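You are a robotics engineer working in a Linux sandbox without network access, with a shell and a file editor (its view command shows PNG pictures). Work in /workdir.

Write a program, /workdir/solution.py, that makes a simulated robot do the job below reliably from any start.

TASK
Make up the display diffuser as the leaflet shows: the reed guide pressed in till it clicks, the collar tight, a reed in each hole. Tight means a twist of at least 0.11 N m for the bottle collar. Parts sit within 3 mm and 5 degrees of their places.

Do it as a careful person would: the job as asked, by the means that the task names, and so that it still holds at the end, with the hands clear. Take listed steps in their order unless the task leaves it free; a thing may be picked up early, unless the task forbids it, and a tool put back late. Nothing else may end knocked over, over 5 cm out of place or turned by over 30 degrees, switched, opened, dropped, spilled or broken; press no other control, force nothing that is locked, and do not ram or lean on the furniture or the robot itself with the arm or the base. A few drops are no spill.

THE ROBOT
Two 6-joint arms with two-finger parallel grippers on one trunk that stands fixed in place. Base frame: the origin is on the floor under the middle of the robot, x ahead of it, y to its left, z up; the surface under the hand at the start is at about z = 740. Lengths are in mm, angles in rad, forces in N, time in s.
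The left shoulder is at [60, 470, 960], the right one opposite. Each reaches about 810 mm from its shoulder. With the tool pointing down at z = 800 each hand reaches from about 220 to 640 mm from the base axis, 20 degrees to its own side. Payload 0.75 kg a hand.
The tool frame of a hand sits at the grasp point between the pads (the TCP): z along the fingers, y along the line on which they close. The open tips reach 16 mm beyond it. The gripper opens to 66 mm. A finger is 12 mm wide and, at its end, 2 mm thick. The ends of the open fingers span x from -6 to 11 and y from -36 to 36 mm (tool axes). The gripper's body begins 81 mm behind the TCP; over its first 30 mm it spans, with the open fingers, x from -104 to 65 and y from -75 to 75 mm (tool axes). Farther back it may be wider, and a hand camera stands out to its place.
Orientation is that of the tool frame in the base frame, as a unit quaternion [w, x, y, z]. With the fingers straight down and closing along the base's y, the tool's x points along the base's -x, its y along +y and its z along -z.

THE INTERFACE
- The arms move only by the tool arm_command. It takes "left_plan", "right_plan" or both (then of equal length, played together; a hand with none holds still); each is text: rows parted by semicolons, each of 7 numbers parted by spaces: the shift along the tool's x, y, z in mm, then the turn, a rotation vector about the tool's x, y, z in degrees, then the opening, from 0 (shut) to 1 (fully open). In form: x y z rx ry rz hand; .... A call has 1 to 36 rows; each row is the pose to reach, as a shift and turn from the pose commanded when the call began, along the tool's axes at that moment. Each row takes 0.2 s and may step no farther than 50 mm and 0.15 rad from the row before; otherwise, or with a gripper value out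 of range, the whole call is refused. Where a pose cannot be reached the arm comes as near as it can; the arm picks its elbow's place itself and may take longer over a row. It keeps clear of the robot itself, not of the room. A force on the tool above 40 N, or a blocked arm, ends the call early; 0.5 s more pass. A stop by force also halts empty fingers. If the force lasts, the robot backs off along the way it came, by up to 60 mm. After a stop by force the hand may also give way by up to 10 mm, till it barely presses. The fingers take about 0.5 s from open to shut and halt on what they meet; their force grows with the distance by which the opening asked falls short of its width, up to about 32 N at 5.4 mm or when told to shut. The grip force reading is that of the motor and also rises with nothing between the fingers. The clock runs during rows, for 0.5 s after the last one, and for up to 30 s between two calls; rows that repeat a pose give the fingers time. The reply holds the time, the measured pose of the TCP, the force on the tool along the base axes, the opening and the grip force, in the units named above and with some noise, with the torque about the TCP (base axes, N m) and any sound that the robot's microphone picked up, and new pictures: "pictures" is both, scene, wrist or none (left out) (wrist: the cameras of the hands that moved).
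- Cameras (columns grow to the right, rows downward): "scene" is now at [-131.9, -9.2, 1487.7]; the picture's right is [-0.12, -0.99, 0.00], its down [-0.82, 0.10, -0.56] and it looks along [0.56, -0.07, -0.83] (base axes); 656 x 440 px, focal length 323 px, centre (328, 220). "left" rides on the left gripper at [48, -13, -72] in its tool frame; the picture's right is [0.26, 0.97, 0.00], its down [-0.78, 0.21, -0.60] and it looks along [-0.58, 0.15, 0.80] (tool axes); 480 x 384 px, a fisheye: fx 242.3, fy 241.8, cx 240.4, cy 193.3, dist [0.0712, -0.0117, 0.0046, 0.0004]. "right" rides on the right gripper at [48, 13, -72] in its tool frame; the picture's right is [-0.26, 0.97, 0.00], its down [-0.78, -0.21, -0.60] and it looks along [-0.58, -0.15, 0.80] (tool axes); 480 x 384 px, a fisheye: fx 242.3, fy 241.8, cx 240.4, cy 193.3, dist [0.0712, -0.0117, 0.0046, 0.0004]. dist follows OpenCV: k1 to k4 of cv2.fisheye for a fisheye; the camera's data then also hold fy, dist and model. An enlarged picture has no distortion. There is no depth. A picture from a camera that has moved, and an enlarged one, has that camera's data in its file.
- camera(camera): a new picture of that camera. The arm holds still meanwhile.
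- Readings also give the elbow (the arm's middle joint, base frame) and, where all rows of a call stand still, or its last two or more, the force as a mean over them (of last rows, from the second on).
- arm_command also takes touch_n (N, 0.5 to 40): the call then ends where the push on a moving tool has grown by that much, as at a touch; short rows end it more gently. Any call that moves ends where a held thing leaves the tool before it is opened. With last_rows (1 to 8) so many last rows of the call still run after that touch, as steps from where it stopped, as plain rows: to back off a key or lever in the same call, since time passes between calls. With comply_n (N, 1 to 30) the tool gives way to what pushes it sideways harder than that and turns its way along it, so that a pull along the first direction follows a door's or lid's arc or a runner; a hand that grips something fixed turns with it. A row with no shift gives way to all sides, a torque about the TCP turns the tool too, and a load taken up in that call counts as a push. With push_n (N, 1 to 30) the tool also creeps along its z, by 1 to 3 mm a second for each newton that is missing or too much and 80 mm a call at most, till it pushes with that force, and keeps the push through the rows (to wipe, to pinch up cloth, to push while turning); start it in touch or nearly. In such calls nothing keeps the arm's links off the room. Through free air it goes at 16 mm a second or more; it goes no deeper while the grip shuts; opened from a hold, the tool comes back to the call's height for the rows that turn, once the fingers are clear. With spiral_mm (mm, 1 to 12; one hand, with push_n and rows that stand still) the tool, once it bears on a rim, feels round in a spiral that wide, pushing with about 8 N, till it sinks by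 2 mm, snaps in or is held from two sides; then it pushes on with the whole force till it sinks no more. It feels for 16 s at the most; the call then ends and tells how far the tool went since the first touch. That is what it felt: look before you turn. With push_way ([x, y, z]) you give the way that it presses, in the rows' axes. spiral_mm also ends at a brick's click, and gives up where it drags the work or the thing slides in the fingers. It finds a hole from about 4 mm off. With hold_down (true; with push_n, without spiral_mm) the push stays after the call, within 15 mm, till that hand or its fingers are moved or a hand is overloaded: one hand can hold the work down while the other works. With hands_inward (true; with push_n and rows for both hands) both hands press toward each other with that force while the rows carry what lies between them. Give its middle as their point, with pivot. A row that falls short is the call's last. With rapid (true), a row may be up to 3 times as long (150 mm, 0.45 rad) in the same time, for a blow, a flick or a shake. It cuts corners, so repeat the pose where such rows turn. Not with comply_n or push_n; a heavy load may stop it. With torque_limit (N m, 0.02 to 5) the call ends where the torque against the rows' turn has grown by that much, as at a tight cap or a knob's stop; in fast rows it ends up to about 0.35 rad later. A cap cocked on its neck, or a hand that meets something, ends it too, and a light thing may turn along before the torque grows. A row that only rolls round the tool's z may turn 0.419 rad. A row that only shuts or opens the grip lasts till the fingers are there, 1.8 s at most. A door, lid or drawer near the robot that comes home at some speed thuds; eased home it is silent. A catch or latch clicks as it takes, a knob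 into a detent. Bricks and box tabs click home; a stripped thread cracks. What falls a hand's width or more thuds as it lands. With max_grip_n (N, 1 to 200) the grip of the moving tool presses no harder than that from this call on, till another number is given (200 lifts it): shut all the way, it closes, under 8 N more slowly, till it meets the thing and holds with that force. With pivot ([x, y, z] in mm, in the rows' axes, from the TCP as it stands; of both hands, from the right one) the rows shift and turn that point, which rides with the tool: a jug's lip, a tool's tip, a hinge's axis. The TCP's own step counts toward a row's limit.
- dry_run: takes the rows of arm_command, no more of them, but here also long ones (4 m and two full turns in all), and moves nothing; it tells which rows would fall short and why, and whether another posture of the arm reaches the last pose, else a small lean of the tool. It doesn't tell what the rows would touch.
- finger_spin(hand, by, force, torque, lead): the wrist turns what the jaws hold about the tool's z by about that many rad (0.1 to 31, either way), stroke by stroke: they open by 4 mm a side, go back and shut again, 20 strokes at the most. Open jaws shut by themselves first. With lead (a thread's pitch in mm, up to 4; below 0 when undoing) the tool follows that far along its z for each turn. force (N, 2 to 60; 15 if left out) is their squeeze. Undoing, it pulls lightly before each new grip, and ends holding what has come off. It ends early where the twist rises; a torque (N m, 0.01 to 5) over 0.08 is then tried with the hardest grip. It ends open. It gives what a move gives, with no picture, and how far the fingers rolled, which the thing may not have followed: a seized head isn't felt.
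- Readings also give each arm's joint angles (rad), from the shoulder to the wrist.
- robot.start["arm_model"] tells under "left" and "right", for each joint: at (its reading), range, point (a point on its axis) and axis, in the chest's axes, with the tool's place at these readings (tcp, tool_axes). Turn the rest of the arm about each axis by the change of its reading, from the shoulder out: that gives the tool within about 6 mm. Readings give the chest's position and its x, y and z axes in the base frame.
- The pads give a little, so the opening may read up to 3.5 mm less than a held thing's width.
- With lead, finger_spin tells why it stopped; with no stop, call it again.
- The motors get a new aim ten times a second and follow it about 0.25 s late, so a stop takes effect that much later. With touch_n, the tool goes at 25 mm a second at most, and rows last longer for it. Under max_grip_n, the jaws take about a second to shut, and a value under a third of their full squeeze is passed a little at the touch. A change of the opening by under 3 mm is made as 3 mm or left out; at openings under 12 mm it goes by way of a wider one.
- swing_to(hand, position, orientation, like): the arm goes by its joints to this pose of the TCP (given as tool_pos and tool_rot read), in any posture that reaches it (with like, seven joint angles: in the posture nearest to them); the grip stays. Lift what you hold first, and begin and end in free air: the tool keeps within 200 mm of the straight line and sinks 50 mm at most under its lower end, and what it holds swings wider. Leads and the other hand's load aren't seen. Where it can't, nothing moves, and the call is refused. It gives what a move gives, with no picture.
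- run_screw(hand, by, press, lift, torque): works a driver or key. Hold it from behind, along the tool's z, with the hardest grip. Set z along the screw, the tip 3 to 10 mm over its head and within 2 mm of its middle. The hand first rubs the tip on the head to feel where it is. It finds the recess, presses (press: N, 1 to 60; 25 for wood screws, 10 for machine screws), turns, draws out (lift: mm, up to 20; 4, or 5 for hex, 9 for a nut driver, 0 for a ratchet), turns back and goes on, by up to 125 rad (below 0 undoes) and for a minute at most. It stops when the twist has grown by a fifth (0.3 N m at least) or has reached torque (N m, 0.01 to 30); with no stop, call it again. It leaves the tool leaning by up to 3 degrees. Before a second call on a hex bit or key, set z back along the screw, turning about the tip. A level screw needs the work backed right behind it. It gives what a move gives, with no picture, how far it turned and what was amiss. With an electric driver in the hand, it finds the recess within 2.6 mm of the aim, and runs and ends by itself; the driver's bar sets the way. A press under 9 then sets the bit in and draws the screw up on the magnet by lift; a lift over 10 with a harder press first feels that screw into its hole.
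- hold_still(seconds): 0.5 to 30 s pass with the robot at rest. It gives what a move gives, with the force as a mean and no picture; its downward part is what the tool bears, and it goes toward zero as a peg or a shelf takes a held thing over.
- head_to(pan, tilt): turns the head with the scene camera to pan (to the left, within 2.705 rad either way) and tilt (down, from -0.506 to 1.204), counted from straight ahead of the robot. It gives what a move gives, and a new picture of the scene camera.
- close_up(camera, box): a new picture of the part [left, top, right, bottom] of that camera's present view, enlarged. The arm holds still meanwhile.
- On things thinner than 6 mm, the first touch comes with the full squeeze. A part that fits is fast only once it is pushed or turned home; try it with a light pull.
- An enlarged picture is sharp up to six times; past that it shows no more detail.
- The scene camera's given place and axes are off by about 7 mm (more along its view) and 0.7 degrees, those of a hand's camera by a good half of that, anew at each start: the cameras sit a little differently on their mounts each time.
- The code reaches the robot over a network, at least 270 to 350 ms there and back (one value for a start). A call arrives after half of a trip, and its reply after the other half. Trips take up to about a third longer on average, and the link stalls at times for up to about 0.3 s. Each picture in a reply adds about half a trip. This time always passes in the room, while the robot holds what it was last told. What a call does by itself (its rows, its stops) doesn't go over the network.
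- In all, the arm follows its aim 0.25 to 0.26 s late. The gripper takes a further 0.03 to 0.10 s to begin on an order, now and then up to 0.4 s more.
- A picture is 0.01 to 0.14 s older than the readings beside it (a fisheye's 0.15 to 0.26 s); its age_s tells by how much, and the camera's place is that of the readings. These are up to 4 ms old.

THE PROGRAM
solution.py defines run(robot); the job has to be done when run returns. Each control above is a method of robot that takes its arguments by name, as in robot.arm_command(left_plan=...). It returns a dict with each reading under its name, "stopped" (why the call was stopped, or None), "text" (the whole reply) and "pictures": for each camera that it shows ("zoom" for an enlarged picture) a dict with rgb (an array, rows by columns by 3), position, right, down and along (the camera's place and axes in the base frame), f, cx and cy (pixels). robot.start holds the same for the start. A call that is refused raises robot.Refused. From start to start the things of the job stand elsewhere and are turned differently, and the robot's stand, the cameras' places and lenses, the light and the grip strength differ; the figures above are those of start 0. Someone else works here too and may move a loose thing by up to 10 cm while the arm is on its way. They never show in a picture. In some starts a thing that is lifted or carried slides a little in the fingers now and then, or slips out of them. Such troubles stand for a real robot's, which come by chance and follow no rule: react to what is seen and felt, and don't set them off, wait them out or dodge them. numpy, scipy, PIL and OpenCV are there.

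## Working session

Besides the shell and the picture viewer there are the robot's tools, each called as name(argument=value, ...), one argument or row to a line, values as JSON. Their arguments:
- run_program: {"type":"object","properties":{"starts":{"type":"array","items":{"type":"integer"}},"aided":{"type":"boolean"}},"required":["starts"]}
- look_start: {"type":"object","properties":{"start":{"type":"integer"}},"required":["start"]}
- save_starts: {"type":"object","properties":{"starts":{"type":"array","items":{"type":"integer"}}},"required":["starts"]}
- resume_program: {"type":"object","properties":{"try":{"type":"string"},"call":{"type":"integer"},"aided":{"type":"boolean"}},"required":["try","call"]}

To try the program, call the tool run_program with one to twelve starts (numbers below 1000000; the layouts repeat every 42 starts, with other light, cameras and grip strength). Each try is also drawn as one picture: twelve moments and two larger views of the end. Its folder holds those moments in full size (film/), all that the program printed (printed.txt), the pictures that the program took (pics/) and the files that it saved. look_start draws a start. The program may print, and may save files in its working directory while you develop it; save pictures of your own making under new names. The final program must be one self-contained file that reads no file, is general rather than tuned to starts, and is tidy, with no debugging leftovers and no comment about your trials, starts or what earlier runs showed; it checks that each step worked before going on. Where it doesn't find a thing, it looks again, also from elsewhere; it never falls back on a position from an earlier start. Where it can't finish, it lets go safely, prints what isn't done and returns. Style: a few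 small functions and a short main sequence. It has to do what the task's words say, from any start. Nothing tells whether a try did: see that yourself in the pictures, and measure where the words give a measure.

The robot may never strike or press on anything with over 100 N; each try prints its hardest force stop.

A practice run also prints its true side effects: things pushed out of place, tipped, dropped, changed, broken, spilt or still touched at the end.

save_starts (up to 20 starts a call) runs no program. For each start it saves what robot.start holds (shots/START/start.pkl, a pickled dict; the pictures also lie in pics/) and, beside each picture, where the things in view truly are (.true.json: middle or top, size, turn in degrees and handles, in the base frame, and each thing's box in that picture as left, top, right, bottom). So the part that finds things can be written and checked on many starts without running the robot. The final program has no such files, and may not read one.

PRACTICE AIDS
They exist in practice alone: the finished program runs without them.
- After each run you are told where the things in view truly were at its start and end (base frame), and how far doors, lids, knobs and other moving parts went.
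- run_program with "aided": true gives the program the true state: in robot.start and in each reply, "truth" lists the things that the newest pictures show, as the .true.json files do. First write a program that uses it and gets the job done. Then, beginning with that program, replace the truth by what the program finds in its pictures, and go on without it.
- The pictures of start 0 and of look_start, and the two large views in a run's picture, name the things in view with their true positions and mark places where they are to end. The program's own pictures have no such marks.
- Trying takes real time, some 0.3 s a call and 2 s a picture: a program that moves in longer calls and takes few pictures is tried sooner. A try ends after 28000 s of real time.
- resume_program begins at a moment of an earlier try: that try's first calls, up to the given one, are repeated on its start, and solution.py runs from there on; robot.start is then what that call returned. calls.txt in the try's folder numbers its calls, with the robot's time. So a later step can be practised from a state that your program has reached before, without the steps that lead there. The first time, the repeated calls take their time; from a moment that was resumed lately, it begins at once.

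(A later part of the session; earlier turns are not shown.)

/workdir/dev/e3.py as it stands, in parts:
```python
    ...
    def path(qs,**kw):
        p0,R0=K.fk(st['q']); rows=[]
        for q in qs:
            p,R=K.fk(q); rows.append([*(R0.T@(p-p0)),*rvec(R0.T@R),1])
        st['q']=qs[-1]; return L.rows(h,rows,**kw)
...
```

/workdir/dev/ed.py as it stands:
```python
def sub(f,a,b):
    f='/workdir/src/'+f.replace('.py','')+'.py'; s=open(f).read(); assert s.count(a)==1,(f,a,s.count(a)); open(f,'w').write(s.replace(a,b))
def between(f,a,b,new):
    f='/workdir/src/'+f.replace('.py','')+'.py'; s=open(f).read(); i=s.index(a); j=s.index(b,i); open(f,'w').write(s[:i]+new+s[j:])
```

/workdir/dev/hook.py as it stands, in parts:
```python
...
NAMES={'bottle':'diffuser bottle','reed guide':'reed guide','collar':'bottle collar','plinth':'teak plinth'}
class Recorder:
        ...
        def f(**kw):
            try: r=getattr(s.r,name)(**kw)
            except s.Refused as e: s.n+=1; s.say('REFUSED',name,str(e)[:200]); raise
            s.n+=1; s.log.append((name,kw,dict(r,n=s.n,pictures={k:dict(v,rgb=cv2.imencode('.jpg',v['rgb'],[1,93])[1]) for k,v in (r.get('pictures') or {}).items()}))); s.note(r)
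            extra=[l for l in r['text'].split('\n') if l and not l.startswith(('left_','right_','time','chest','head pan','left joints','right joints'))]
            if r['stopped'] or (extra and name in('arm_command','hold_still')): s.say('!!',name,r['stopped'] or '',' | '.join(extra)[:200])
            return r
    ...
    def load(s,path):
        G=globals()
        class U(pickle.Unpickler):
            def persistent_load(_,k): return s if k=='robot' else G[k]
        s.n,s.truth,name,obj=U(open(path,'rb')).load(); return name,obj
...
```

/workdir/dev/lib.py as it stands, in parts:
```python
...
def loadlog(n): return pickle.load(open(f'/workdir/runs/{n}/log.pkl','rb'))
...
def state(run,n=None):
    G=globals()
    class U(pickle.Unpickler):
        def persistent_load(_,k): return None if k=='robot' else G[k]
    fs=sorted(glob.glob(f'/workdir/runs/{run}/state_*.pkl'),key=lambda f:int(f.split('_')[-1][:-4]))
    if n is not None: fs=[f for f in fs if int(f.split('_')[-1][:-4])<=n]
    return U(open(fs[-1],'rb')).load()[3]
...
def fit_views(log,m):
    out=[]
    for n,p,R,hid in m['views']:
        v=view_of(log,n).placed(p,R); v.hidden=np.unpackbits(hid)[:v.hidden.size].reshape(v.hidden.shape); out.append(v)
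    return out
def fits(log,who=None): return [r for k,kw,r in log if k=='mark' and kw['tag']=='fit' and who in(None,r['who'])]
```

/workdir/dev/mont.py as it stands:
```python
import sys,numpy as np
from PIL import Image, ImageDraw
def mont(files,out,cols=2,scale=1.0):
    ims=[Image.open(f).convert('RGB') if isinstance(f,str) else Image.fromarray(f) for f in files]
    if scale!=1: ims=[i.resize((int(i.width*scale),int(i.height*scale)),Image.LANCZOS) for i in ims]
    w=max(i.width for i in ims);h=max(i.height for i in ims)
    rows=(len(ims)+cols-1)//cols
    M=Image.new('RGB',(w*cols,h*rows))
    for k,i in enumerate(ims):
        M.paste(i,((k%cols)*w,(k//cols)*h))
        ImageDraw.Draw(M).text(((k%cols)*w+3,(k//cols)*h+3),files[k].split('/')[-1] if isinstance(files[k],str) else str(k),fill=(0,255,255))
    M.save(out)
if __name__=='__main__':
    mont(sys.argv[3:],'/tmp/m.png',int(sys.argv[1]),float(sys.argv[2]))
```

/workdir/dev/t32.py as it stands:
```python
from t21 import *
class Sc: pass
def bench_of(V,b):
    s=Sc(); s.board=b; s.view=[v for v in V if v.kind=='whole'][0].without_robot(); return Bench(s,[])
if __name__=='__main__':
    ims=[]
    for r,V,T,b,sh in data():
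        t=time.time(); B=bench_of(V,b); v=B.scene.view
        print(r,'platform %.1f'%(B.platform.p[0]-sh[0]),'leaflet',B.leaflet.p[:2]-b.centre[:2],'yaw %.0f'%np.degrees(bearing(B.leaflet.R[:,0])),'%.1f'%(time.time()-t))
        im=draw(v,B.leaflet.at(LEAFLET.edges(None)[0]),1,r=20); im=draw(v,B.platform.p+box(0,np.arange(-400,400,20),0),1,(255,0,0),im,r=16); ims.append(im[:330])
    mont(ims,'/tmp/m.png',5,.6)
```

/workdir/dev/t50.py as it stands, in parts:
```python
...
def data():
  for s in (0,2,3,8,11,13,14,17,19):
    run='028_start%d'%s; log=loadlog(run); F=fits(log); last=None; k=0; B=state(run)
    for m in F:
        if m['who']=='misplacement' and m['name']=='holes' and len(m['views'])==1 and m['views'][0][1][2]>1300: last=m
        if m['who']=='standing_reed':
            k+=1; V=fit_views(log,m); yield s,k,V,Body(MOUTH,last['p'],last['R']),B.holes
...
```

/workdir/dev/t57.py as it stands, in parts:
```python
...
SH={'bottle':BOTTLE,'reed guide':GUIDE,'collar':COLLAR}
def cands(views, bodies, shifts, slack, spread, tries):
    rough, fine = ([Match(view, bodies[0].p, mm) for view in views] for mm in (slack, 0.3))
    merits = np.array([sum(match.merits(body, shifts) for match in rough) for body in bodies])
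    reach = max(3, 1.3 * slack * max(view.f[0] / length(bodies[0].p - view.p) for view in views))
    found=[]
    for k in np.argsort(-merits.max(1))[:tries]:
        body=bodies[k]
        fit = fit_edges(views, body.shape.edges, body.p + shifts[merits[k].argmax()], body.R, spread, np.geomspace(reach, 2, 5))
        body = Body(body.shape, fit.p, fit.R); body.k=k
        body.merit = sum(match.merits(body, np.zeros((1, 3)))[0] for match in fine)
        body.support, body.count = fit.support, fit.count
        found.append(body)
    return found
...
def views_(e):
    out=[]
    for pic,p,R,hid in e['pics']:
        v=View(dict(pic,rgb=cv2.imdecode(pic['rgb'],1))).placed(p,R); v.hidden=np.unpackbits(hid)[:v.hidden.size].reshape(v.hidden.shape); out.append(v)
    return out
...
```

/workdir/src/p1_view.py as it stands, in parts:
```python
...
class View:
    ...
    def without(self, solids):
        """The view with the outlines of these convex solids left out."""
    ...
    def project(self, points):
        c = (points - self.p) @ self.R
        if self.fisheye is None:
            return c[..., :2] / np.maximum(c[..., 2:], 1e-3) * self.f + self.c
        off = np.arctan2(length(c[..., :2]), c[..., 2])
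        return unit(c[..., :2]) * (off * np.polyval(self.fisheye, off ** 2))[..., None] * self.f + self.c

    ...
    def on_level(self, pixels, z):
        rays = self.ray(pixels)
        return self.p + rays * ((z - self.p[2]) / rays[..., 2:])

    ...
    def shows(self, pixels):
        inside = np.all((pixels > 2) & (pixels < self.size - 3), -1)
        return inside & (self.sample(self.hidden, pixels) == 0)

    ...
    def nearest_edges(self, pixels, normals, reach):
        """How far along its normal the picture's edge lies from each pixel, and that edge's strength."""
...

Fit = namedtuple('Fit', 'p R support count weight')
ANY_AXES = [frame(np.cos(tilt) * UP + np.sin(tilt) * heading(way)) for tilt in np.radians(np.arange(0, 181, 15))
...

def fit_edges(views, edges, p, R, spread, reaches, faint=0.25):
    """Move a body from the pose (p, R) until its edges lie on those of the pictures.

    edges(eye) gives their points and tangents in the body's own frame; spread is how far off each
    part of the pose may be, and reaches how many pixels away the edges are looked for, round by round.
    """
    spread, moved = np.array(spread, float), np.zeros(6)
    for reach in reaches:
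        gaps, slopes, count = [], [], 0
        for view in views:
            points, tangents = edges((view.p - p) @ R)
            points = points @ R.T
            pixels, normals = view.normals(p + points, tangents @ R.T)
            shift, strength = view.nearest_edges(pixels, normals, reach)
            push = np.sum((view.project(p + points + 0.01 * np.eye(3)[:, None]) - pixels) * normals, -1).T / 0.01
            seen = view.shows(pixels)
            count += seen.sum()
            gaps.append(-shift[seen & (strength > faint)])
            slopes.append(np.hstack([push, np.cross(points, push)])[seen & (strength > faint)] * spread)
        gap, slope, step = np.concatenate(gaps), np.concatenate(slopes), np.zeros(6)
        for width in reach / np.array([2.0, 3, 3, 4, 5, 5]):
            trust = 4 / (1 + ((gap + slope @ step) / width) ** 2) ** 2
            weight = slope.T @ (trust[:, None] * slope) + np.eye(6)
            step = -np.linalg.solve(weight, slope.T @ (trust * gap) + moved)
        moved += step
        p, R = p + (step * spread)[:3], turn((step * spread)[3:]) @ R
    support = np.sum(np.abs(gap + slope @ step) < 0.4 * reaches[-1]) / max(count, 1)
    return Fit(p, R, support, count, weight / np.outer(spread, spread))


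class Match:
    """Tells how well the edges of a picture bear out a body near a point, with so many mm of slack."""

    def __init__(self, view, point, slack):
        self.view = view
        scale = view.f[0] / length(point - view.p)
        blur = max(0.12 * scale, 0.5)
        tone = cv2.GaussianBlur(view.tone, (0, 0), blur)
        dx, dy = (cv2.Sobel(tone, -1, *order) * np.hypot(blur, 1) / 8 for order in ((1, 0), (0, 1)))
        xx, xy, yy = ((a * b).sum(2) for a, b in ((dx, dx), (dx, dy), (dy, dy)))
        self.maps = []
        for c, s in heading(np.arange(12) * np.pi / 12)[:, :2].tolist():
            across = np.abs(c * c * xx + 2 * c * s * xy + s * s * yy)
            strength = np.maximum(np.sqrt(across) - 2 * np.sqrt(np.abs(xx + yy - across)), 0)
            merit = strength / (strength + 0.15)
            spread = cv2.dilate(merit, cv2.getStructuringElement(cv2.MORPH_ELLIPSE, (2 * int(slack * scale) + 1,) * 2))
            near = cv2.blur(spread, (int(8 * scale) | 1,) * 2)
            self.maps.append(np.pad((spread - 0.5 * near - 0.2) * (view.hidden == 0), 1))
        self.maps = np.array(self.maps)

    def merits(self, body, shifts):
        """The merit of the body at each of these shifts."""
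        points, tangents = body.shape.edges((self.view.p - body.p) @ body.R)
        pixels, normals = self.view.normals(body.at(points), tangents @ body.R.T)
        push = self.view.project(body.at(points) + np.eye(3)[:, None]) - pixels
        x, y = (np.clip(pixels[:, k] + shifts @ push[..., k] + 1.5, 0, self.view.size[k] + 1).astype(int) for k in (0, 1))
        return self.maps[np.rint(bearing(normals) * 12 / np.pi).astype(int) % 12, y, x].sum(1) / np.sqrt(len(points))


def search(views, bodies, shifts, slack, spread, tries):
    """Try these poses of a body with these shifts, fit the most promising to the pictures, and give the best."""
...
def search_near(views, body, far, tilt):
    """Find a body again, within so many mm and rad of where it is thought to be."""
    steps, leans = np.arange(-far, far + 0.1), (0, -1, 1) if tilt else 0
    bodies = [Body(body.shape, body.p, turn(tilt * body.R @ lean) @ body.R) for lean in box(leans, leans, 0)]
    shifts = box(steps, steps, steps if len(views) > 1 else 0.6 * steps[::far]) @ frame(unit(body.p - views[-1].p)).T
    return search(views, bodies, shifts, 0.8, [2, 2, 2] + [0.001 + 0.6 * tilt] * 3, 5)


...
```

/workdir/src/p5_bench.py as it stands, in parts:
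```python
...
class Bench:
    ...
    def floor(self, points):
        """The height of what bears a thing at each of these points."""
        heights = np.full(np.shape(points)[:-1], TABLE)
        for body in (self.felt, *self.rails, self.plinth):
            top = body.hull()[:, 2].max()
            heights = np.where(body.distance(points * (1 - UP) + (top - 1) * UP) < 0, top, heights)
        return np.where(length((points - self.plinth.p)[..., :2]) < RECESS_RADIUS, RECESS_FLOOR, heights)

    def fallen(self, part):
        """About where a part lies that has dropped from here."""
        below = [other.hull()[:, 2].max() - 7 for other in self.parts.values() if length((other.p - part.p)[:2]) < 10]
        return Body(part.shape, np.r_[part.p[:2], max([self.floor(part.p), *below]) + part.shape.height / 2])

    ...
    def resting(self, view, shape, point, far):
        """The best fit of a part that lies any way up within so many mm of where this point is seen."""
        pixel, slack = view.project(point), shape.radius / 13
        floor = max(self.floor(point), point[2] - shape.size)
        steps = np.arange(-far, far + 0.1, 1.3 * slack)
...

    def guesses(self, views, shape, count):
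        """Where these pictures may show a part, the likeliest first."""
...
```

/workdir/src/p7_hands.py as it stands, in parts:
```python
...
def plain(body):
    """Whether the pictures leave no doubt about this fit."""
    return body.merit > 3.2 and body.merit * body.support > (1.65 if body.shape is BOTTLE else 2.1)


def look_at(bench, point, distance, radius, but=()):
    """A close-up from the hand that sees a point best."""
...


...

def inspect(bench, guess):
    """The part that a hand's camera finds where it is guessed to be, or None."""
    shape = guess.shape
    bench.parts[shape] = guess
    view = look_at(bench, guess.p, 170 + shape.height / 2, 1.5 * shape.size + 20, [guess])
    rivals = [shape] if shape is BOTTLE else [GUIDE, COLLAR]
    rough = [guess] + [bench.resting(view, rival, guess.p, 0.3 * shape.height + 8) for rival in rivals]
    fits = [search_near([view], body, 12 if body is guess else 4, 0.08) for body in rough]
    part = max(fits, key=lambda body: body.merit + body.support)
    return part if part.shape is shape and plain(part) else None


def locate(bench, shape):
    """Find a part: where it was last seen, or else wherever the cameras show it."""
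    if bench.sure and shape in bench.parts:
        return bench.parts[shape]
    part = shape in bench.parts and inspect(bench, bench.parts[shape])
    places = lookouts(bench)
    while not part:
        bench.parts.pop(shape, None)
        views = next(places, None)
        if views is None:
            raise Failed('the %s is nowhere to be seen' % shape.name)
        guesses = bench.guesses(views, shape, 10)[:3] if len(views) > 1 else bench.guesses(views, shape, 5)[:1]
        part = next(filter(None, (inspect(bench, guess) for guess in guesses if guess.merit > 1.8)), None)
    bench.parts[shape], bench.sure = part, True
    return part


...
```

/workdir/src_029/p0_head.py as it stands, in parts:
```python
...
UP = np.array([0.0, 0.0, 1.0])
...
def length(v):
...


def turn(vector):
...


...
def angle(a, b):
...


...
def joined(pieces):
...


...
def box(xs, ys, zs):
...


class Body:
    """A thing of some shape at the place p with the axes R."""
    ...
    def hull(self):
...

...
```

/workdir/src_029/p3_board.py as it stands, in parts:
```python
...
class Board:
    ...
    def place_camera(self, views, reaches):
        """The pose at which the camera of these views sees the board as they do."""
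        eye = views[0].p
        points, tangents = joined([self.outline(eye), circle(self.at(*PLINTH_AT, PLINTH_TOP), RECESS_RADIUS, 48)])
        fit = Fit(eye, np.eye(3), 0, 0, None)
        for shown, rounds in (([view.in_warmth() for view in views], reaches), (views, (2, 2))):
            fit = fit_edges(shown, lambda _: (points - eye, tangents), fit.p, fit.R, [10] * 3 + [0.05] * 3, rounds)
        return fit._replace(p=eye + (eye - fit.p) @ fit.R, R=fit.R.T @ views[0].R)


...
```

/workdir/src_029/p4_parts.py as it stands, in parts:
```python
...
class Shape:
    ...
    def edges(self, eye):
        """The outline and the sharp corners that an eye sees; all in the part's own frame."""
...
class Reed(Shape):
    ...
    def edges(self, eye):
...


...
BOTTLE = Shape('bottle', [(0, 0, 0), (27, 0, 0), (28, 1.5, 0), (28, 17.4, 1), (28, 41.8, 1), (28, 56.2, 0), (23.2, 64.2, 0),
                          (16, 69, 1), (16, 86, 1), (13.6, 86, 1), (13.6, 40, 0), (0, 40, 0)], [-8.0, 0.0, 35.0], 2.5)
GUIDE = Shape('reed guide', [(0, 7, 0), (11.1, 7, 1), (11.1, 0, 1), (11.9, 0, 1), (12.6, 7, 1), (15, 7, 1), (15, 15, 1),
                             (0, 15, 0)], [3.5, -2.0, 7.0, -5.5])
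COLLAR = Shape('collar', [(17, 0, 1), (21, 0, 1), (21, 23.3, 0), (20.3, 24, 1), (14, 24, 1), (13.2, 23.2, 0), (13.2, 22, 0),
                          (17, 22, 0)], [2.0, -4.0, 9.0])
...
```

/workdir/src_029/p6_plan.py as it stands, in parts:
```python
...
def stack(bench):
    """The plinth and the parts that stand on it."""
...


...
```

View /tmp/m.png

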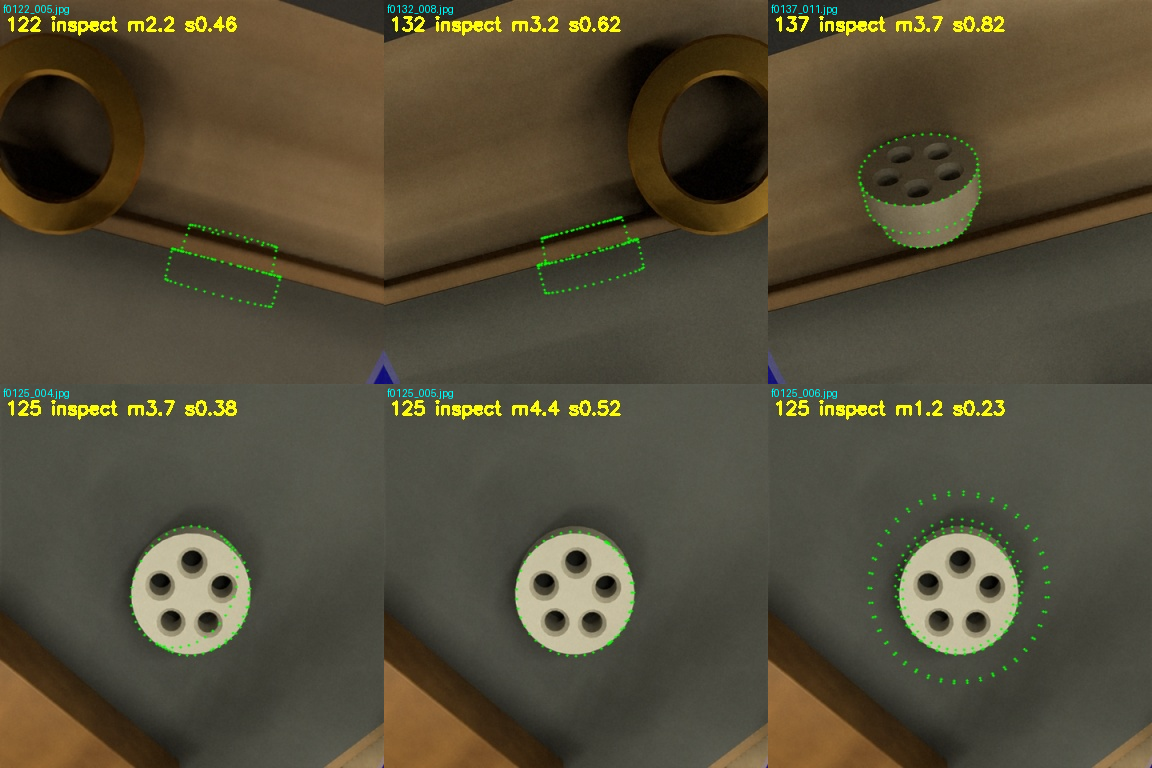

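```bash
cd /workdir/dev; python3 - <<'E'
from ed import *
sub('p1_view',"Fit = namedtuple('Fit', 'p R support count weight')","Fit = namedtuple('Fit', 'p R support allround count weight')")
between('p1_view',"def fit_edges(","class Match",'''def fit_edges(views, edges, p, R, spread, reaches, faint=0.25):
    """Move a body from the pose (p, R) until its edges lie on those of the pictures.

    edges(eye) gives their points and tangents in the body's own frame; spread is how far off each
    part of the pose may be, and reaches how many pixels away the edges are looked for, round by round.
    The fit's support is the share of the edges that were met, and allround that share in the worst direction.
    """
    spread, moved = np.array(spread, float), np.zeros(6)
    for reach in reaches:
        pieces = []
        for view in views:
            points, tangents = edges((view.p - p) @ R)
            points = points @ R.T
            pixels, normals = view.normals(p + points, tangents @ R.T)
            shift, strength = view.nearest_edges(pixels, normals, reach)
            push = np.sum((view.project(p + points + 0.01 * np.eye(3)[:, None]) - pixels) * normals, -1).T / 0.01
            columns = -shift, np.hstack([push, np.cross(points, push)]) * spread, strength > faint, normals
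            pieces.append([column[view.shows(pixels)] for column in columns])
        (gap, slope, found, normals), step = joined(pieces), np.zeros(6)
        for width in reach / np.array([2.0, 3, 3, 4, 5, 5]):
            trust = 4 * found / (1 + ((gap + slope @ step) / width) ** 2) ** 2
            weight = slope.T @ (trust[:, None] * slope) + np.eye(6)
            step = -np.linalg.solve(weight, slope.T @ (trust * gap) + moved)
        moved += step
        p, R = p + (step * spread)[:3], turn((step * spread)[3:]) @ R
    met = normals[found & (np.abs(gap + slope @ step) < 0.4 * reaches[-1])]
    allround = np.linalg.eigvals(np.linalg.solve(normals.T @ normals + np.eye(2), met.T @ met)).real.min()
    return Fit(p, R, len(met) / max(len(gap), 1), allround, len(gap), weight / np.outer(spread, spread))


''')
sub('p1_view',"body.support, body.count = fit.support, fit.count","body.support, body.allround, body.count = fit.support, fit.allround, fit.count")
sub('p3_board',"Fit(eye, np.eye(3), 0, 0, None)","Fit(eye, np.eye(3), 0, 0, 0, None)")
between('p7_hands',"    rivals = [shape] if shape is BOTTLE","\n\ndef locate",'''    return make_out(bench, view, guess)
''')
sub('p7_hands',"""    shape = guess.shape
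    bench.parts[shape] = guess
    view = look_at(bench, guess.p, 170 + shape.height / 2, 1.5 * shape.size + 20, [guess])
    return make_out(bench, view, guess)
""","""    shape = guess.shape
    bench.parts[shape] = guess
    return make_out(bench, look_at(bench, guess.p, 170 + shape.height / 2, 1.5 * shape.size + 20, [guess]), guess)
""")
sub('p7_hands',"def inspect(bench",'''def make_out(bench, view, guess):
    """The part near a guess, if the picture shows it plainly and it is not the other small part."""
    shape = guess.shape
    rivals = [shape] if shape is BOTTLE else [shape, COLLAR if shape is GUIDE else GUIDE]
    rough = [bench.resting(view, rival, guess.p, 0.3 * shape.height + 8) for rival in rivals]
    rough.append(Body(shape, view.on_level(view.project(rough[0].p), bench.fallen(rough[0]).p[2])))
    part = max([search_near([view], guess, 12, 0.08)] + [search_near([view], body, 4, 0.08) for body in rough], key=worth)
    return part if part.shape is shape and plain(part) else None


def inspect(bench''')
E
cat > t60.py <<'E'
from t57 import *
E=pickle.load(open('/tmp/E.pkl','rb')); seen=set(); G=globals()
res=[]; half=int(sys.argv[1]); plain0=plain; last=[None]
def pl(b): last[0]=b; return plain0(b)
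G['plain']=pl
for e in E:
    if e['who']!='inspect' or (e['run'],e['n']) in seen: continue
    seen.add((e['run'],e['n']))
    if len(seen)%2!=half or e['run']=='028_start2': continue
    B=state(e['run'],e['n']); view=views_(e)[0]; shape=SH[e['name']]; guess=Body(shape,e['p0'],e['R0']); B.parts.pop(shape,None); last[0]=None
    ok=make_out(B,view,guess) is not None; part=last[0]; there=length(e['c']-guess.p)<25
    if part is None:
        if there: print('rival won',e['run'],e['n'])
        continue
    tl=np.degrees(angle(part.axis,UP)); good=abs(tl-e['tilt'])<6 and length(part.p-e['c'])<7
    H=part.hull(); sink=(H[:,2]-B.floor(H)).min()
    res.append((e['run'],e['n'],e['name'],ok,there,good,part.merit,part.support,part.allround,sink,tl,e['tilt']))
pickle.dump(res,open('/tmp/r%d.pkl'%half,'wb'))
E
export OMP_NUM_THREADS=1 OPENBLAS_NUM_THREADS=1; (python3 t60.py 0 &  python3 t60.py 1; wait); python3 - <<'E'
import pickle,numpy as np
R=sum((pickle.load(open('/tmp/r%d.pkl'%h,'rb')) for h in (0,1)),[])
for n in ('bottle','reed guide','collar'):
    g=np.array([r[6:10] for r in R if r[2]==n and r[5]]); print(n,len(g),'allround',np.sort(g[:,2])[:6].round(2),'sink',np.sort(g[:,3])[:6].round(1),'merit',np.sort(g[:,0])[:4].round(1))
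for r in R:
    if not (r[5] and r[3]): print(*r[:6],np.round(r[6:],2))
E
```

```text
rival won 028_start0 106
rival won 028_start0 192
rival won 028_start10 110
rival won 028_start10 286
rival won 028_start11 107
rival won 028_start11 123
rival won 028_start11 316
rival won 028_start13 111
rival won 028_start13 132
rival won 028_start13 249
rival won 028_start14 114
rival won 028_start14 139
rival won 028_start14 291
rival won 028_start17 122
rival won 028_start19 108
rival won 028_start19 133
rival won 028_start19 168
rival won 028_start19 525
rival won 028_start3 110
rival won 028_start3 126
rival won 028_start3 284
rival won 028_start5 121
rival won 028_start5 173
rival won 028_start5 219
rival won 028_start5 285
rival won 028_start5 358
rival won 028_start5 425
rival won 028_start5 491
rival won 028_start5 516
rival won 028_start5 583
rival won 028_start5 651
rival won 028_start5 729
rival won 028_start5 772
rival won 028_start5 899
rival won 028_start5 967
rival won 028_start5 1013
rival won 028_start5 1066
rival won 028_start5 1133
rival won 028_start5 1177
rival won 028_start5 1202
rival won 028_start5 1272
rival won 028_start5 1339
rival won 028_start5 1383
rival won 028_start7 108
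rival won 028_start7 136
rival won 028_start8 113
rival won 028_start8 142
rival won 028_start8 281
rival won 028_start8 442
rival won 029_start1 122
rival won 029_start10 110
rival won 029_start10 149
rival won 029_start10 290
rival won 029_start12 124
rival won 029_start12 273
rival won 029_start15 124
rival won 029_start16 107
rival won 029_start16 129
rival won 029_start18 112
rival won 029_start18 137
rival won 029_start19 108
rival won 029_start19 133
rival won 029_start4 106
rival won 029_start4 128
rival won 029_start5 121
rival won 029_start5 174
rival won 029_start6 114
rival won 029_start6 136
rival won 029_start6 405
rival won 029_start6 487
rival won 029_start6 575
rival won 029_start7 120
rival won 029_start7 330
rival won 029_start7 485
rival won 029_start9 122
rival won 029_start9 240
rival won 028_start0 181
rival won 028_start0 203
rival won 028_start10 137
rival won 028_start10 154
rival won 028_start10 187
rival won 028_start10 329
rival won 028_start11 135
rival won 028_start11 476
rival won 028_start13 144
rival won 028_start13 372
rival won 028_start14 127
rival won 028_start14 244
rival won 028_start17 110
rival won 028_start17 133
rival won 028_start19 121
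rival won 028_start19 406
rival won 028_start3 137
rival won 028_start5 109
rival won 028_start5 134
rival won 028_start5 184
rival won 028_start5 252
rival won 028_start5 319
rival won 028_start5 392
rival won 028_start5 459
rival won 028_start5 502
rival won 028_start5 550
rival won 028_start5 616
rival won 028_start5 686
rival won 028_start5 761
rival won 028_start5 933
rival won 028_start5 978
rival won 028_start5 1055
rival won 028_start5 1099
rival won 028_start5 1144
rival won 028_start5 1188
rival won 028_start5 1235
rival won 028_start5 1306
rival won 028_start5 1372
rival won 028_start7 120
rival won 028_start7 307
rival won 028_start8 125
rival won 028_start8 179
rival won 028_start8 322
rival won 029_start1 111
rival won 029_start1 133
rival won 029_start1 242
rival won 029_start10 137
rival won 029_start10 247
rival won 029_start12 111
rival won 029_start12 137
rival won 029_start12 239
rival won 029_start15 111
rival won 029_start15 141
rival won 029_start16 118
rival won 029_start16 481
rival won 029_start18 125
rival won 029_start18 317
rival won 029_start19 121
rival won 029_start19 315
rival won 029_start4 117
rival won 029_start5 109
rival won 029_start5 134
rival won 029_start5 345
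rival won 029_start6 125
rival won 029_start6 218
rival won 029_start6 446
rival won 029_start6 528
rival won 029_start7 108
rival won 029_start7 136
rival won 029_start7 375
rival won 029_start9 109
rival won 029_start9 135
rival won 029_start9 276Traceback (most recent call last):
  File "<stdin>", line 4, in <module>
IndexError: too many indices for array: array is 1-dimensional, but 2 were indexed
```

```bash
cd /workdir/dev; sed -i "s/^G\['plain'\]=pl/import lib; lib.plain=pl/" t60.py
export OMP_NUM_THREADS=1 OPENBLAS_NUM_THREADS=1; (python3 t60.py 0 &  python3 t60.py 1; wait) | head; cat > t61.py <<'E'
import pickle,numpy as np
R=sum((pickle.load(open('/tmp/r%d.pkl'%h,'rb')) for h in (0,1)),[])
for n in ('bottle','reed guide','collar'):
    g=np.array([r[6:10] for r in R if r[2]==n and r[5]]); print(n,len(g),'allround',np.sort(g[:,2])[:6].round(2),'sink',np.sort(g[:,3])[:6].round(1),'merit',np.sort(g[:,0])[:4].round(1))
for r in R:
    if not (r[5] and r[3]): print(*r[:6],np.round(r[6:],2))
E
python3 t61.py
```

```text
bottle 71 allround [0.43 0.44 0.47 0.47 0.47 0.49] sink [-5.7 -4.9 -4.9 -4.5 -4.  -4. ] merit [3.4 3.4 3.5 3.5]
reed guide 40 allround [0.62 0.63 0.64 0.69 0.71 0.73] sink [0.2 0.4 0.5 0.5 0.5 0.6] merit [3.5 3.6 3.7 3.9]
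collar 38 allround [0.52 0.63 0.64 0.66 0.68 0.68] sink [-0.9 -0.1 -0.1 -0.   0.2  0.3] merit [4.8 4.8 4.9 5. ]
028_start10 122 reed guide False False False [ 2.440e+00  5.100e-01  5.000e-02 -1.078e+01  7.073e+01  7.100e+01]
028_start10 154 collar True True False [ 5.18  0.62  0.57 -1.    7.04 15.  ]
028_start19 155 bottle False False False [ 1.48  0.48  0.15  2.99 67.32  0.  ]
028_start3 121 reed guide False False False [  2.5    0.62   0.25  -8.38 109.71   0.  ]
028_start3 137 collar True True False [ 4.86  0.66  0.64 -1.56 10.66 18.  ]
029_start10 122 reed guide False False False [ 2.100e+00  4.700e-01  6.000e-02 -4.920e+00  7.025e+01  7.100e+01]
028_start10 149 collar False False False [ 3.02  0.69  0.24 -3.43 82.34 15.  ]
028_start10 176 bottle False False False [ 9.900e-01  4.000e-01  2.000e-02 -2.000e+00  6.163e+01  0.000e+00]
029_start1 231 bottle False False False [ 1.42  0.51  0.36 26.85  7.9   0.  ]
029_start10 132 reed guide True False False [ 3.830e+00  7.200e-01  7.000e-02 -1.970e+01  7.246e+01  7.100e+01]
```

```bash
cd /workdir/dev; python3 - <<'E'
from ed import *
sub('p7_hands',"    return body.merit > 3.2 and body.merit * body.support > (1.65 if body.shape is BOTTLE else 2.1)","    return body.merit > 3.0 and body.allround > 0.3 and body.merit * body.support > (1.6 if body.shape is BOTTLE else 2.1)")
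E
cat > t62.py <<'E'
from t32 import *
half=int(sys.argv[1])
for i,(r,V,T,b,sh) in enumerate(data()):
    if i%2!=half: continue
    B=bench_of(V,b); tiles=[v for v in V if v.kind=='tile']; o=r[9:]
    for S in (BOTTLE,GUIDE,COLLAR):
        c=np.array(T[NAMES[S.name]]['centre'])+sh
        g=B.guesses(tiles,S,10)
        o+=' | '+' '.join('%s%.1f/%.2f'%('*' if length(x.p-c)<20 else '',x.merit,x.allround) for x in g[:4])
        t=[x for x in g if length(x.p-c)<20]; B.parts[S]=Body(S,c,t[0].R if t else np.eye(3))
    print(o,flush=True)
E
export OMP_NUM_THREADS=1 OPENBLAS_NUM_THREADS=1; (python3 t62.py 0 &  python3 t62.py 1; wait)
cat > t63.py <<'E'
from lib import *
import lib
for run in [os.path.basename(r) for r in sorted(glob.glob('/workdir/runs/029_*'))]:
    log=loadlog(run); o=run
    for m in fits(log,'find_plinth')[1::2]:
        B=state(run,m['n']); v=fit_views(log,m)[0]
        if m['n']>max(int(f.split('_')[-1][:-4]) for f in glob.glob(f'/workdir/runs/{run}/state_*.pkl') if int(f.split('_')[-1][:-4])<=m['n'])+1: continue
        hidden=[b.hull() for b in stack(B)[1:]]; fine=np.arange(-8,9)
        s=search([v.without(hidden)],[B.plinth],box(fine,fine,0),1.0,[3,3,.01,.001,.001,.05],1)
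        o+=' [s%.2f n%d d%.1f]'%(s.support,s.count,length(s.p-B.plinth.p))
    print(o)
E
python3 t63.py
```

```text
8 | *5.6/0.85 1.1/0.07 | *3.5/0.73 | 
5 | *4.1/0.77 | *2.4/0.81 2.4/0.38 | *3.0/0.60
10 | *4.7/0.80 | 3.6/0.48 3.4/0.59 *2.3/0.64 1.5/0.40 | *2.5/0.38 2.3/0.26
9 | *4.3/0.66 *4.0/0.52 | *3.1/0.72 1.8/0.47 | *5.4/0.85
14 | *4.8/0.87 1.7/0.07 1.7/0.03 | *4.5/0.80 2.4/0.11 2.3/0.57 1.8/0.05 | *4.5/0.74 3.0/0.25 2.6/0.10 2.6/0.36
0 | *4.9/0.72 | *3.2/0.84 1.9/0.40 | *4.4/0.79
7 | *4.0/0.52 1.1/0.28 | *3.8/0.91 | 
1 | *4.3/0.72 | *3.2/0.90 1.5/0.34 | *4.6/0.81
2 | *4.7/0.87 1.6/0.21 1.3/0.13 1.1/0.18 | *3.7/0.83 2.3/0.46 2.0/0.16 1.7/0.09 | *4.9/0.86 3.0/0.26 3.0/0.43 2.7/0.32
3 | *5.4/0.86 1.3/0.26 | 3.8/0.43 *3.4/0.86 2.8/0.35 | *3.2/0.46
6 | *4.3/0.46 1.2/0.15 1.0/0.08 | *3.0/0.63 2.2/0.34 | *5.1/0.80
4 | *4.9/0.84 2.5/0.22 2.3/0.34 1.7/0.27 | *2.9/0.83 2.2/0.53 2.1/0.38 1.9/0.38 | *4.7/0.85 3.1/0.19 2.6/0.20 2.6/0.27
12 | *4.7/0.75 *4.4/0.61 1.7/0.14 | 2.8/0.61 *2.4/0.54 | *5.3/0.79
11 | *5.1/0.78 1.4/0.23 | *3.5/0.84 2.4/0.34 | *5.5/0.85
15 | *4.2/0.54 1.0/0.23 | *3.7/0.88 | 
13 | *4.7/0.78 | *2.4/0.42 1.9/0.67 | *5.0/0.88
18 | *5.0/0.83 | *3.6/0.89 1.7/0.42 | *3.9/0.78
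16 | *4.7/0.60 | *2.7/0.80 2.0/0.58 | *4.9/0.74
029_start1 [s0.92 n167 d0.1] [s0.80 n109 d0.1] [s0.81 n102 d0.7] [s0.86 n106 d1.4] [s0.83 n106 d1.4]
029_start10 [s0.81 n104 d0.0] [s1.00 n86 d0.2] [s0.98 n86 d0.8] [s0.98 n85 d0.9]
029_start12 [s0.55 n98 d0.3] [s0.96 n105 d0.7] [s0.95 n106 d0.7] [s0.95 n106 d0.8]
029_start15 [s0.87 n164 d0.2] [s0.89 n106 d0.8] [s0.79 n104 d0.6] [s0.78 n107 d0.6]
029_start16 [s0.89 n167 d0.0] [s0.87 n105 d0.4] [s0.52 n122 d2.5] [s0.86 n107 d1.5] [s0.86 n109 d1.4]
029_start18 [s0.99 n148 d0.0] [s0.97 n88 d0.2] [s0.98 n87 d1.1] [s0.95 n87 d1.1]
029_start19 [s0.97 n148 d0.0] [s0.99 n85 d0.8] [s0.95 n86 d1.5] [s0.95 n86 d1.5]
029_start4 [s0.97 n146 d0.0] [s0.89 n74 d1.4] [s0.86 n106 d0.6] [s0.87 n104 d0.6]
029_start5 [s0.96 n168 d0.0] [s0.94 n108 d0.5] [s0.93 n108 d1.6] [s0.93 n109 d1.7]
029_start6 [s1.00 n145 d0.0]
029_start7 [s0.99 n149 d0.0] [s0.96 n76 d1.0] [s0.99 n86 d1.2] [s0.98 n87 d1.2]
029_start9 [s0.95 n170 d0.1] [s0.88 n108 d0.6] [s0.92 n108 d0.9] [s0.90 n108 d0.9]
```

```bash
cd /workdir; ls; wc -l src/*.py; cat dev/mk.sh; cat dev/hook.py
```

```text
__pycache__
dev
pics
runs
shots
solution.py
src
src_028
src_029
src_old
start0
  129 src/p0_head.py
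  210 src/p1_view.py
  298 src/p2_arm.py
   90 src/p3_board.py
  114 src/p4_parts.py
  160 src/p5_bench.py
  191 src/p6_plan.py
  299 src/p7_hands.py
  340 src/p8_job.py
 1831 total
#!/bin/bash
cd /workdir; f=""; for e in "$@"; do f="$f dev/$e.py"; done
cat src/p*.py dev/hook.py $f > solution.py; python3 -m py_compile solution.py

import pickle, time, io, os, sys, traceback, functools, builtins
np.set_printoptions(precision=2, suppress=True, linewidth=200)
NAMES={'bottle':'diffuser bottle','reed guide':'reed guide','collar':'bottle collar','plinth':'teak plinth'}
class Recorder:
    def __init__(s, robot):
        s.r=robot; s.start=robot.start; s.Refused=robot.Refused; s.log=[]; s.truth={}; s.t=0; s.n=0; s.reeds=[]; s.note(robot.start); s.depth=0; s.bench=None; s.f=open('trace.txt','w'); s.k=0
    def note(s,r):
        s.t=r.get('time',s.t)
        if r.get('truth'): s.reeds=[o for o in r['truth'] if o['name']=='diffuser reed']
        for o in r.get('truth') or []: s.truth[o['name']]=dict(o,t=s.t)
    def say(s,*a): s.f.write('%4d %6.1f %s%s\n'%(s.n,s.t,' '*s.depth,' '.join(map(str,a)))); s.f.flush()
    def __getattr__(s,name):
        def f(**kw):
            try: r=getattr(s.r,name)(**kw)
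            except s.Refused as e: s.n+=1; s.say('REFUSED',name,str(e)[:200]); raise
            s.n+=1; s.log.append((name,kw,dict(r,n=s.n,pictures={k:dict(v,rgb=cv2.imencode('.jpg',v['rgb'],[1,93])[1]) for k,v in (r.get('pictures') or {}).items()}))); s.note(r)
            extra=[l for l in r['text'].split('\n') if l and not l.startswith(('left_','right_','time','chest','head pan','left joints','right joints'))]
            if r['stopped'] or (extra and name in('arm_command','hold_still')): s.say('!!',name,r['stopped'] or '',' | '.join(extra)[:200])
            return r
        return f
    def mark(s,tag,**kw): s.log.append(('mark',{'tag':tag},dict(kw,n=s.n)))
    def save(s): pickle.dump(s.log,open('log.pkl','wb'))
    def keep(s,name,obj):
        G=globals()
        class P(pickle.Pickler):
            def persistent_id(_,o):
                if o is s: return 'robot'
                if isinstance(o,(type,Shape,Plinth,Leaflet,Mouth)) :
                    for k,v in G.items():
                        if v is o and (not isinstance(o,type) or o.__module__==G['__name__']): return k
            def reducer_override(_,o):
                if not isinstance(o,(type,Shape,Recorder,tuple)) and type(o).__module__==G['__name__'] and hasattr(o,'__dict__') and not callable(o): return (object.__new__,(type(o),),o.__dict__)
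                return NotImplemented
        with open('state_%d.pkl'%s.n,'wb') as f: P(f).dump((s.n,s.truth,name,obj))
        s.say('KEPT',name)
    def load(s,path):
        G=globals()
        class U(pickle.Unpickler):
            def persistent_load(_,k): return s if k=='robot' else G[k]
        s.n,s.truth,name,obj=U(open(path,'rb')).load(); return name,obj
REC=None
def shift_():
    t=REC.truth.get('diffuser parts board')
    return np.r_[REC.bench.board.centre[:2]-t['centre'][:2],0] if t and REC.bench else np.zeros(3)
def brief(o):
    if isinstance(o,Body):
        n=getattr(o.shape,'name','block'); x='%s@%s tilt %.1f'%(n,(o.p-shift_()).round(1),np.degrees(angle(o.axis,UP)))
        return x+(' m%.1f s%.2f n%d'%(o.merit,getattr(o,'support',0),getattr(o,'count',0)) if hasattr(o,'merit') else '')
    if isinstance(o,Arm): return o.name
    if isinstance(o,Pick): return 'pick(%s cost %.1f lean %.0f grip %.1f)'%(o.arm.name,o.cost,np.degrees(lean_of(o.held)),(PAD-o.held.p)@o.held.axis)
    if isinstance(o,Shape): return o.name
    if isinstance(o,np.ndarray): return str(o.round(1)) if o.shape==(3,) else 'z'+str(o[:,2]) if o.shape==(3,3) else str(o) if o.size<7 else ''
    if isinstance(o,(float,np.floating)): return '%.2f'%o
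    if isinstance(o,(int,bool,np.bool_,str)): return str(o)
    if isinstance(o,(list,tuple)): return '['+', '.join(filter(None,map(brief,o[:12])))+']'
    return ''
def true_of(name):
    t=REC.truth.get(NAMES.get(name))
    return 'TRUE %s tilt %s yaw %s'%(t['centre'],t['tilt'],t['yaw']) if t and t['t']>REC.t-8 else ''
def traced(fn,name,enter=True):
    @functools.wraps(fn)
    def w(*a,**k):
        head='%s(%s)'%(name,', '.join(filter(None,map(brief,a))))
        if enter: REC.say(head)
        REC.depth+=1
        try: r=fn(*a,**k)
        except Exception as e: REC.depth-=1; REC.say('xx',name,type(e).__name__,e); raise
        REC.depth-=1
        if not enter: REC.say(head,'->',brief(r))
        elif r is not None: REC.say('=',name,brief(r))
        return r
    return w
def overlay(views,body,tag):
    ims=[]
    for v in views:
        im=v.rgb.copy(); im[v.hidden>0,2]=120
        for u in v.project(body.at(body.shape.edges((v.p-body.p)@body.R)[0])):
            if np.abs(u).max()<3000: cv2.circle(im,tuple(np.int32(u*16)),16,(0,255,0),-1,cv2.LINE_AA,4)
        ims.append(cv2.resize(im,None,fx=384/len(im),fy=384/len(im),interpolation=cv2.INTER_AREA))
    im=np.hstack(ims); cv2.putText(im,'%d %s m%.1f s%.2f'%(REC.n,tag,body.merit,body.support),(5,30),0,.6,(255,255,0),2); REC.k+=1
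    cv2.imwrite('f%04d_%03d.jpg'%(REC.n,REC.k),im[...,::-1])
def instrument():
    G=globals()
    for n in 'travel calibrate inspect locate anchored clasp take check_grip let_go put_down fetch lower_into height_on press_home twist best_stroke tighten find_holes find_reeds take_reed sight_reed stand_reed empty_holes recover watch'.split()+EXTRA:
        if n in G: G[n]=traced(G[n],n)
    for n in ('feel','grip'): setattr(Arm,n,traced(getattr(Arm,n),n,False))
    Bench.guesses=traced(Bench.guesses,'guesses',False); Bench.reeds_in=traced(Bench.reeds_in,'reeds_in',False)
    poise=Arm.poise
    def poise_(arm,p,R,tip=np.zeros(3),*a,**k):
        n=REC.n; r=poise(arm,p,R,tip,*a,**k); REC.say('poise',arm.name,'tries',REC.n-n,'miss',arm.off(p,R,tip),'F',arm.force,'q',arm.q); return r
    Arm.poise=poise_
    feel=Arm.feel
    def feel_(arm,*a,**k):
        p=arm.pose()[0]; r=feel(arm,*a,**k); REC.say(' went',arm.pose()[0]-p,'F',arm.force,'w',arm.width); return r
    Arm.feel=feel_
    bear=Arm.bear
    def bear_(arm,*a,**k):
        r=bear(arm,*a,**k); REC.say('bear',arm.pose()[0]-shift_(),'F',arm.force,arm.heard); return r
    Arm.bear=bear_
    tw=G['twist']
    def tw_(arm,*a):
        r=tw(arm,*a); REC.say('twists',np.array(arm.twists).tolist(),'drag',arm.drag,'F',arm.force); return r
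    G['twist']=tw_
    search0=G['search']
    def search_(views,bodies,*a):
        t=time.process_time(); r=search0(views,bodies,*a); who=sys._getframe(1).f_code.co_name
        if who=='search_near': who=sys._getframe(2).f_code.co_name
        if who=='<genexpr>': who=sys._getframe(3).f_code.co_name
        if who!='resting':
            REC.say('fit',who,len(views),brief(r),'d',(r.p-bodies[0].p).round(1),true_of(r.shape.name),'%.1fs'%(time.process_time()-t)); overlay(views,r,who)
            REC.mark('fit',who=who,name=r.shape.name,p=r.p,R=r.R,p0=bodies[0].p,R0=bodies[0].R,views=[(v.call,v.p,v.R,np.packbits(v.hidden>0)) for v in views],truth=dict(REC.truth),reeds=REC.reeds,shift=shift_())
        return r
    G['search']=search_
    vinit=View.__init__
    def vinit_(v,pic): vinit(v,pic); v.call=REC.n
    View.__init__=vinit_
    binit=Bench.__init__
    def binit_(b,*a): binit(b,*a); REC.bench=b; REC.say('board',b.board.centre,'shift',shift_())
    Bench.__init__=binit_
    pers=G['persevere']
    def pers_(bench,step,*a,**k):
        name=getattr(step,'__name__','step'); REC.keep(name,bench); REC.say('STEP',name); t=REC.t
        r=pers(bench,step,*a,**k); REC.times.append('%s %.0f'%(name.split('_')[-1],REC.t-t)); REC.save()
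        if name==STOP_AFTER: raise KeyboardInterrupt
        return r
    G['persevere']=pers_
    def print_(*a): builtins.print('t%.0f'%REC.t,*a); REC.say('PRINT',*a)
    G['print']=print_
RESUME,STOP_AFTER,EXTRA=None,None,[]
run0=run
def run(robot):
    global REC
    REC=Recorder(robot); REC.times=[]; instrument(); G=globals()
    if RESUME:
        import glob
        for path in glob.glob(RESUME):
            name,bench=REC.load(path)
            if all(np.allclose(a.reply[a.name+'_joint angles'],robot.start[a.name+'_joint angles'],atol=0.004) for a in bench.arms): break
        REC.bench=bench; G['set_up']=lambda robot:bench; build0=G['build']
        def build_(bench,steps):
            del steps[:[s[0].__name__ for s in steps].index(name)+len(bench.standing)]; return build0(bench,steps)
        G['build']=build_
    try: run0(REC)
    except KeyboardInterrupt: pass
    except Exception: builtins.print(''.join(traceback.format_exc().splitlines(True)[-7:])); REC.say(traceback.format_exc())
    finally: REC.save(); builtins.print('t=%.0f calls %d'%(REC.t,REC.n),'; '.join(REC.times))
```

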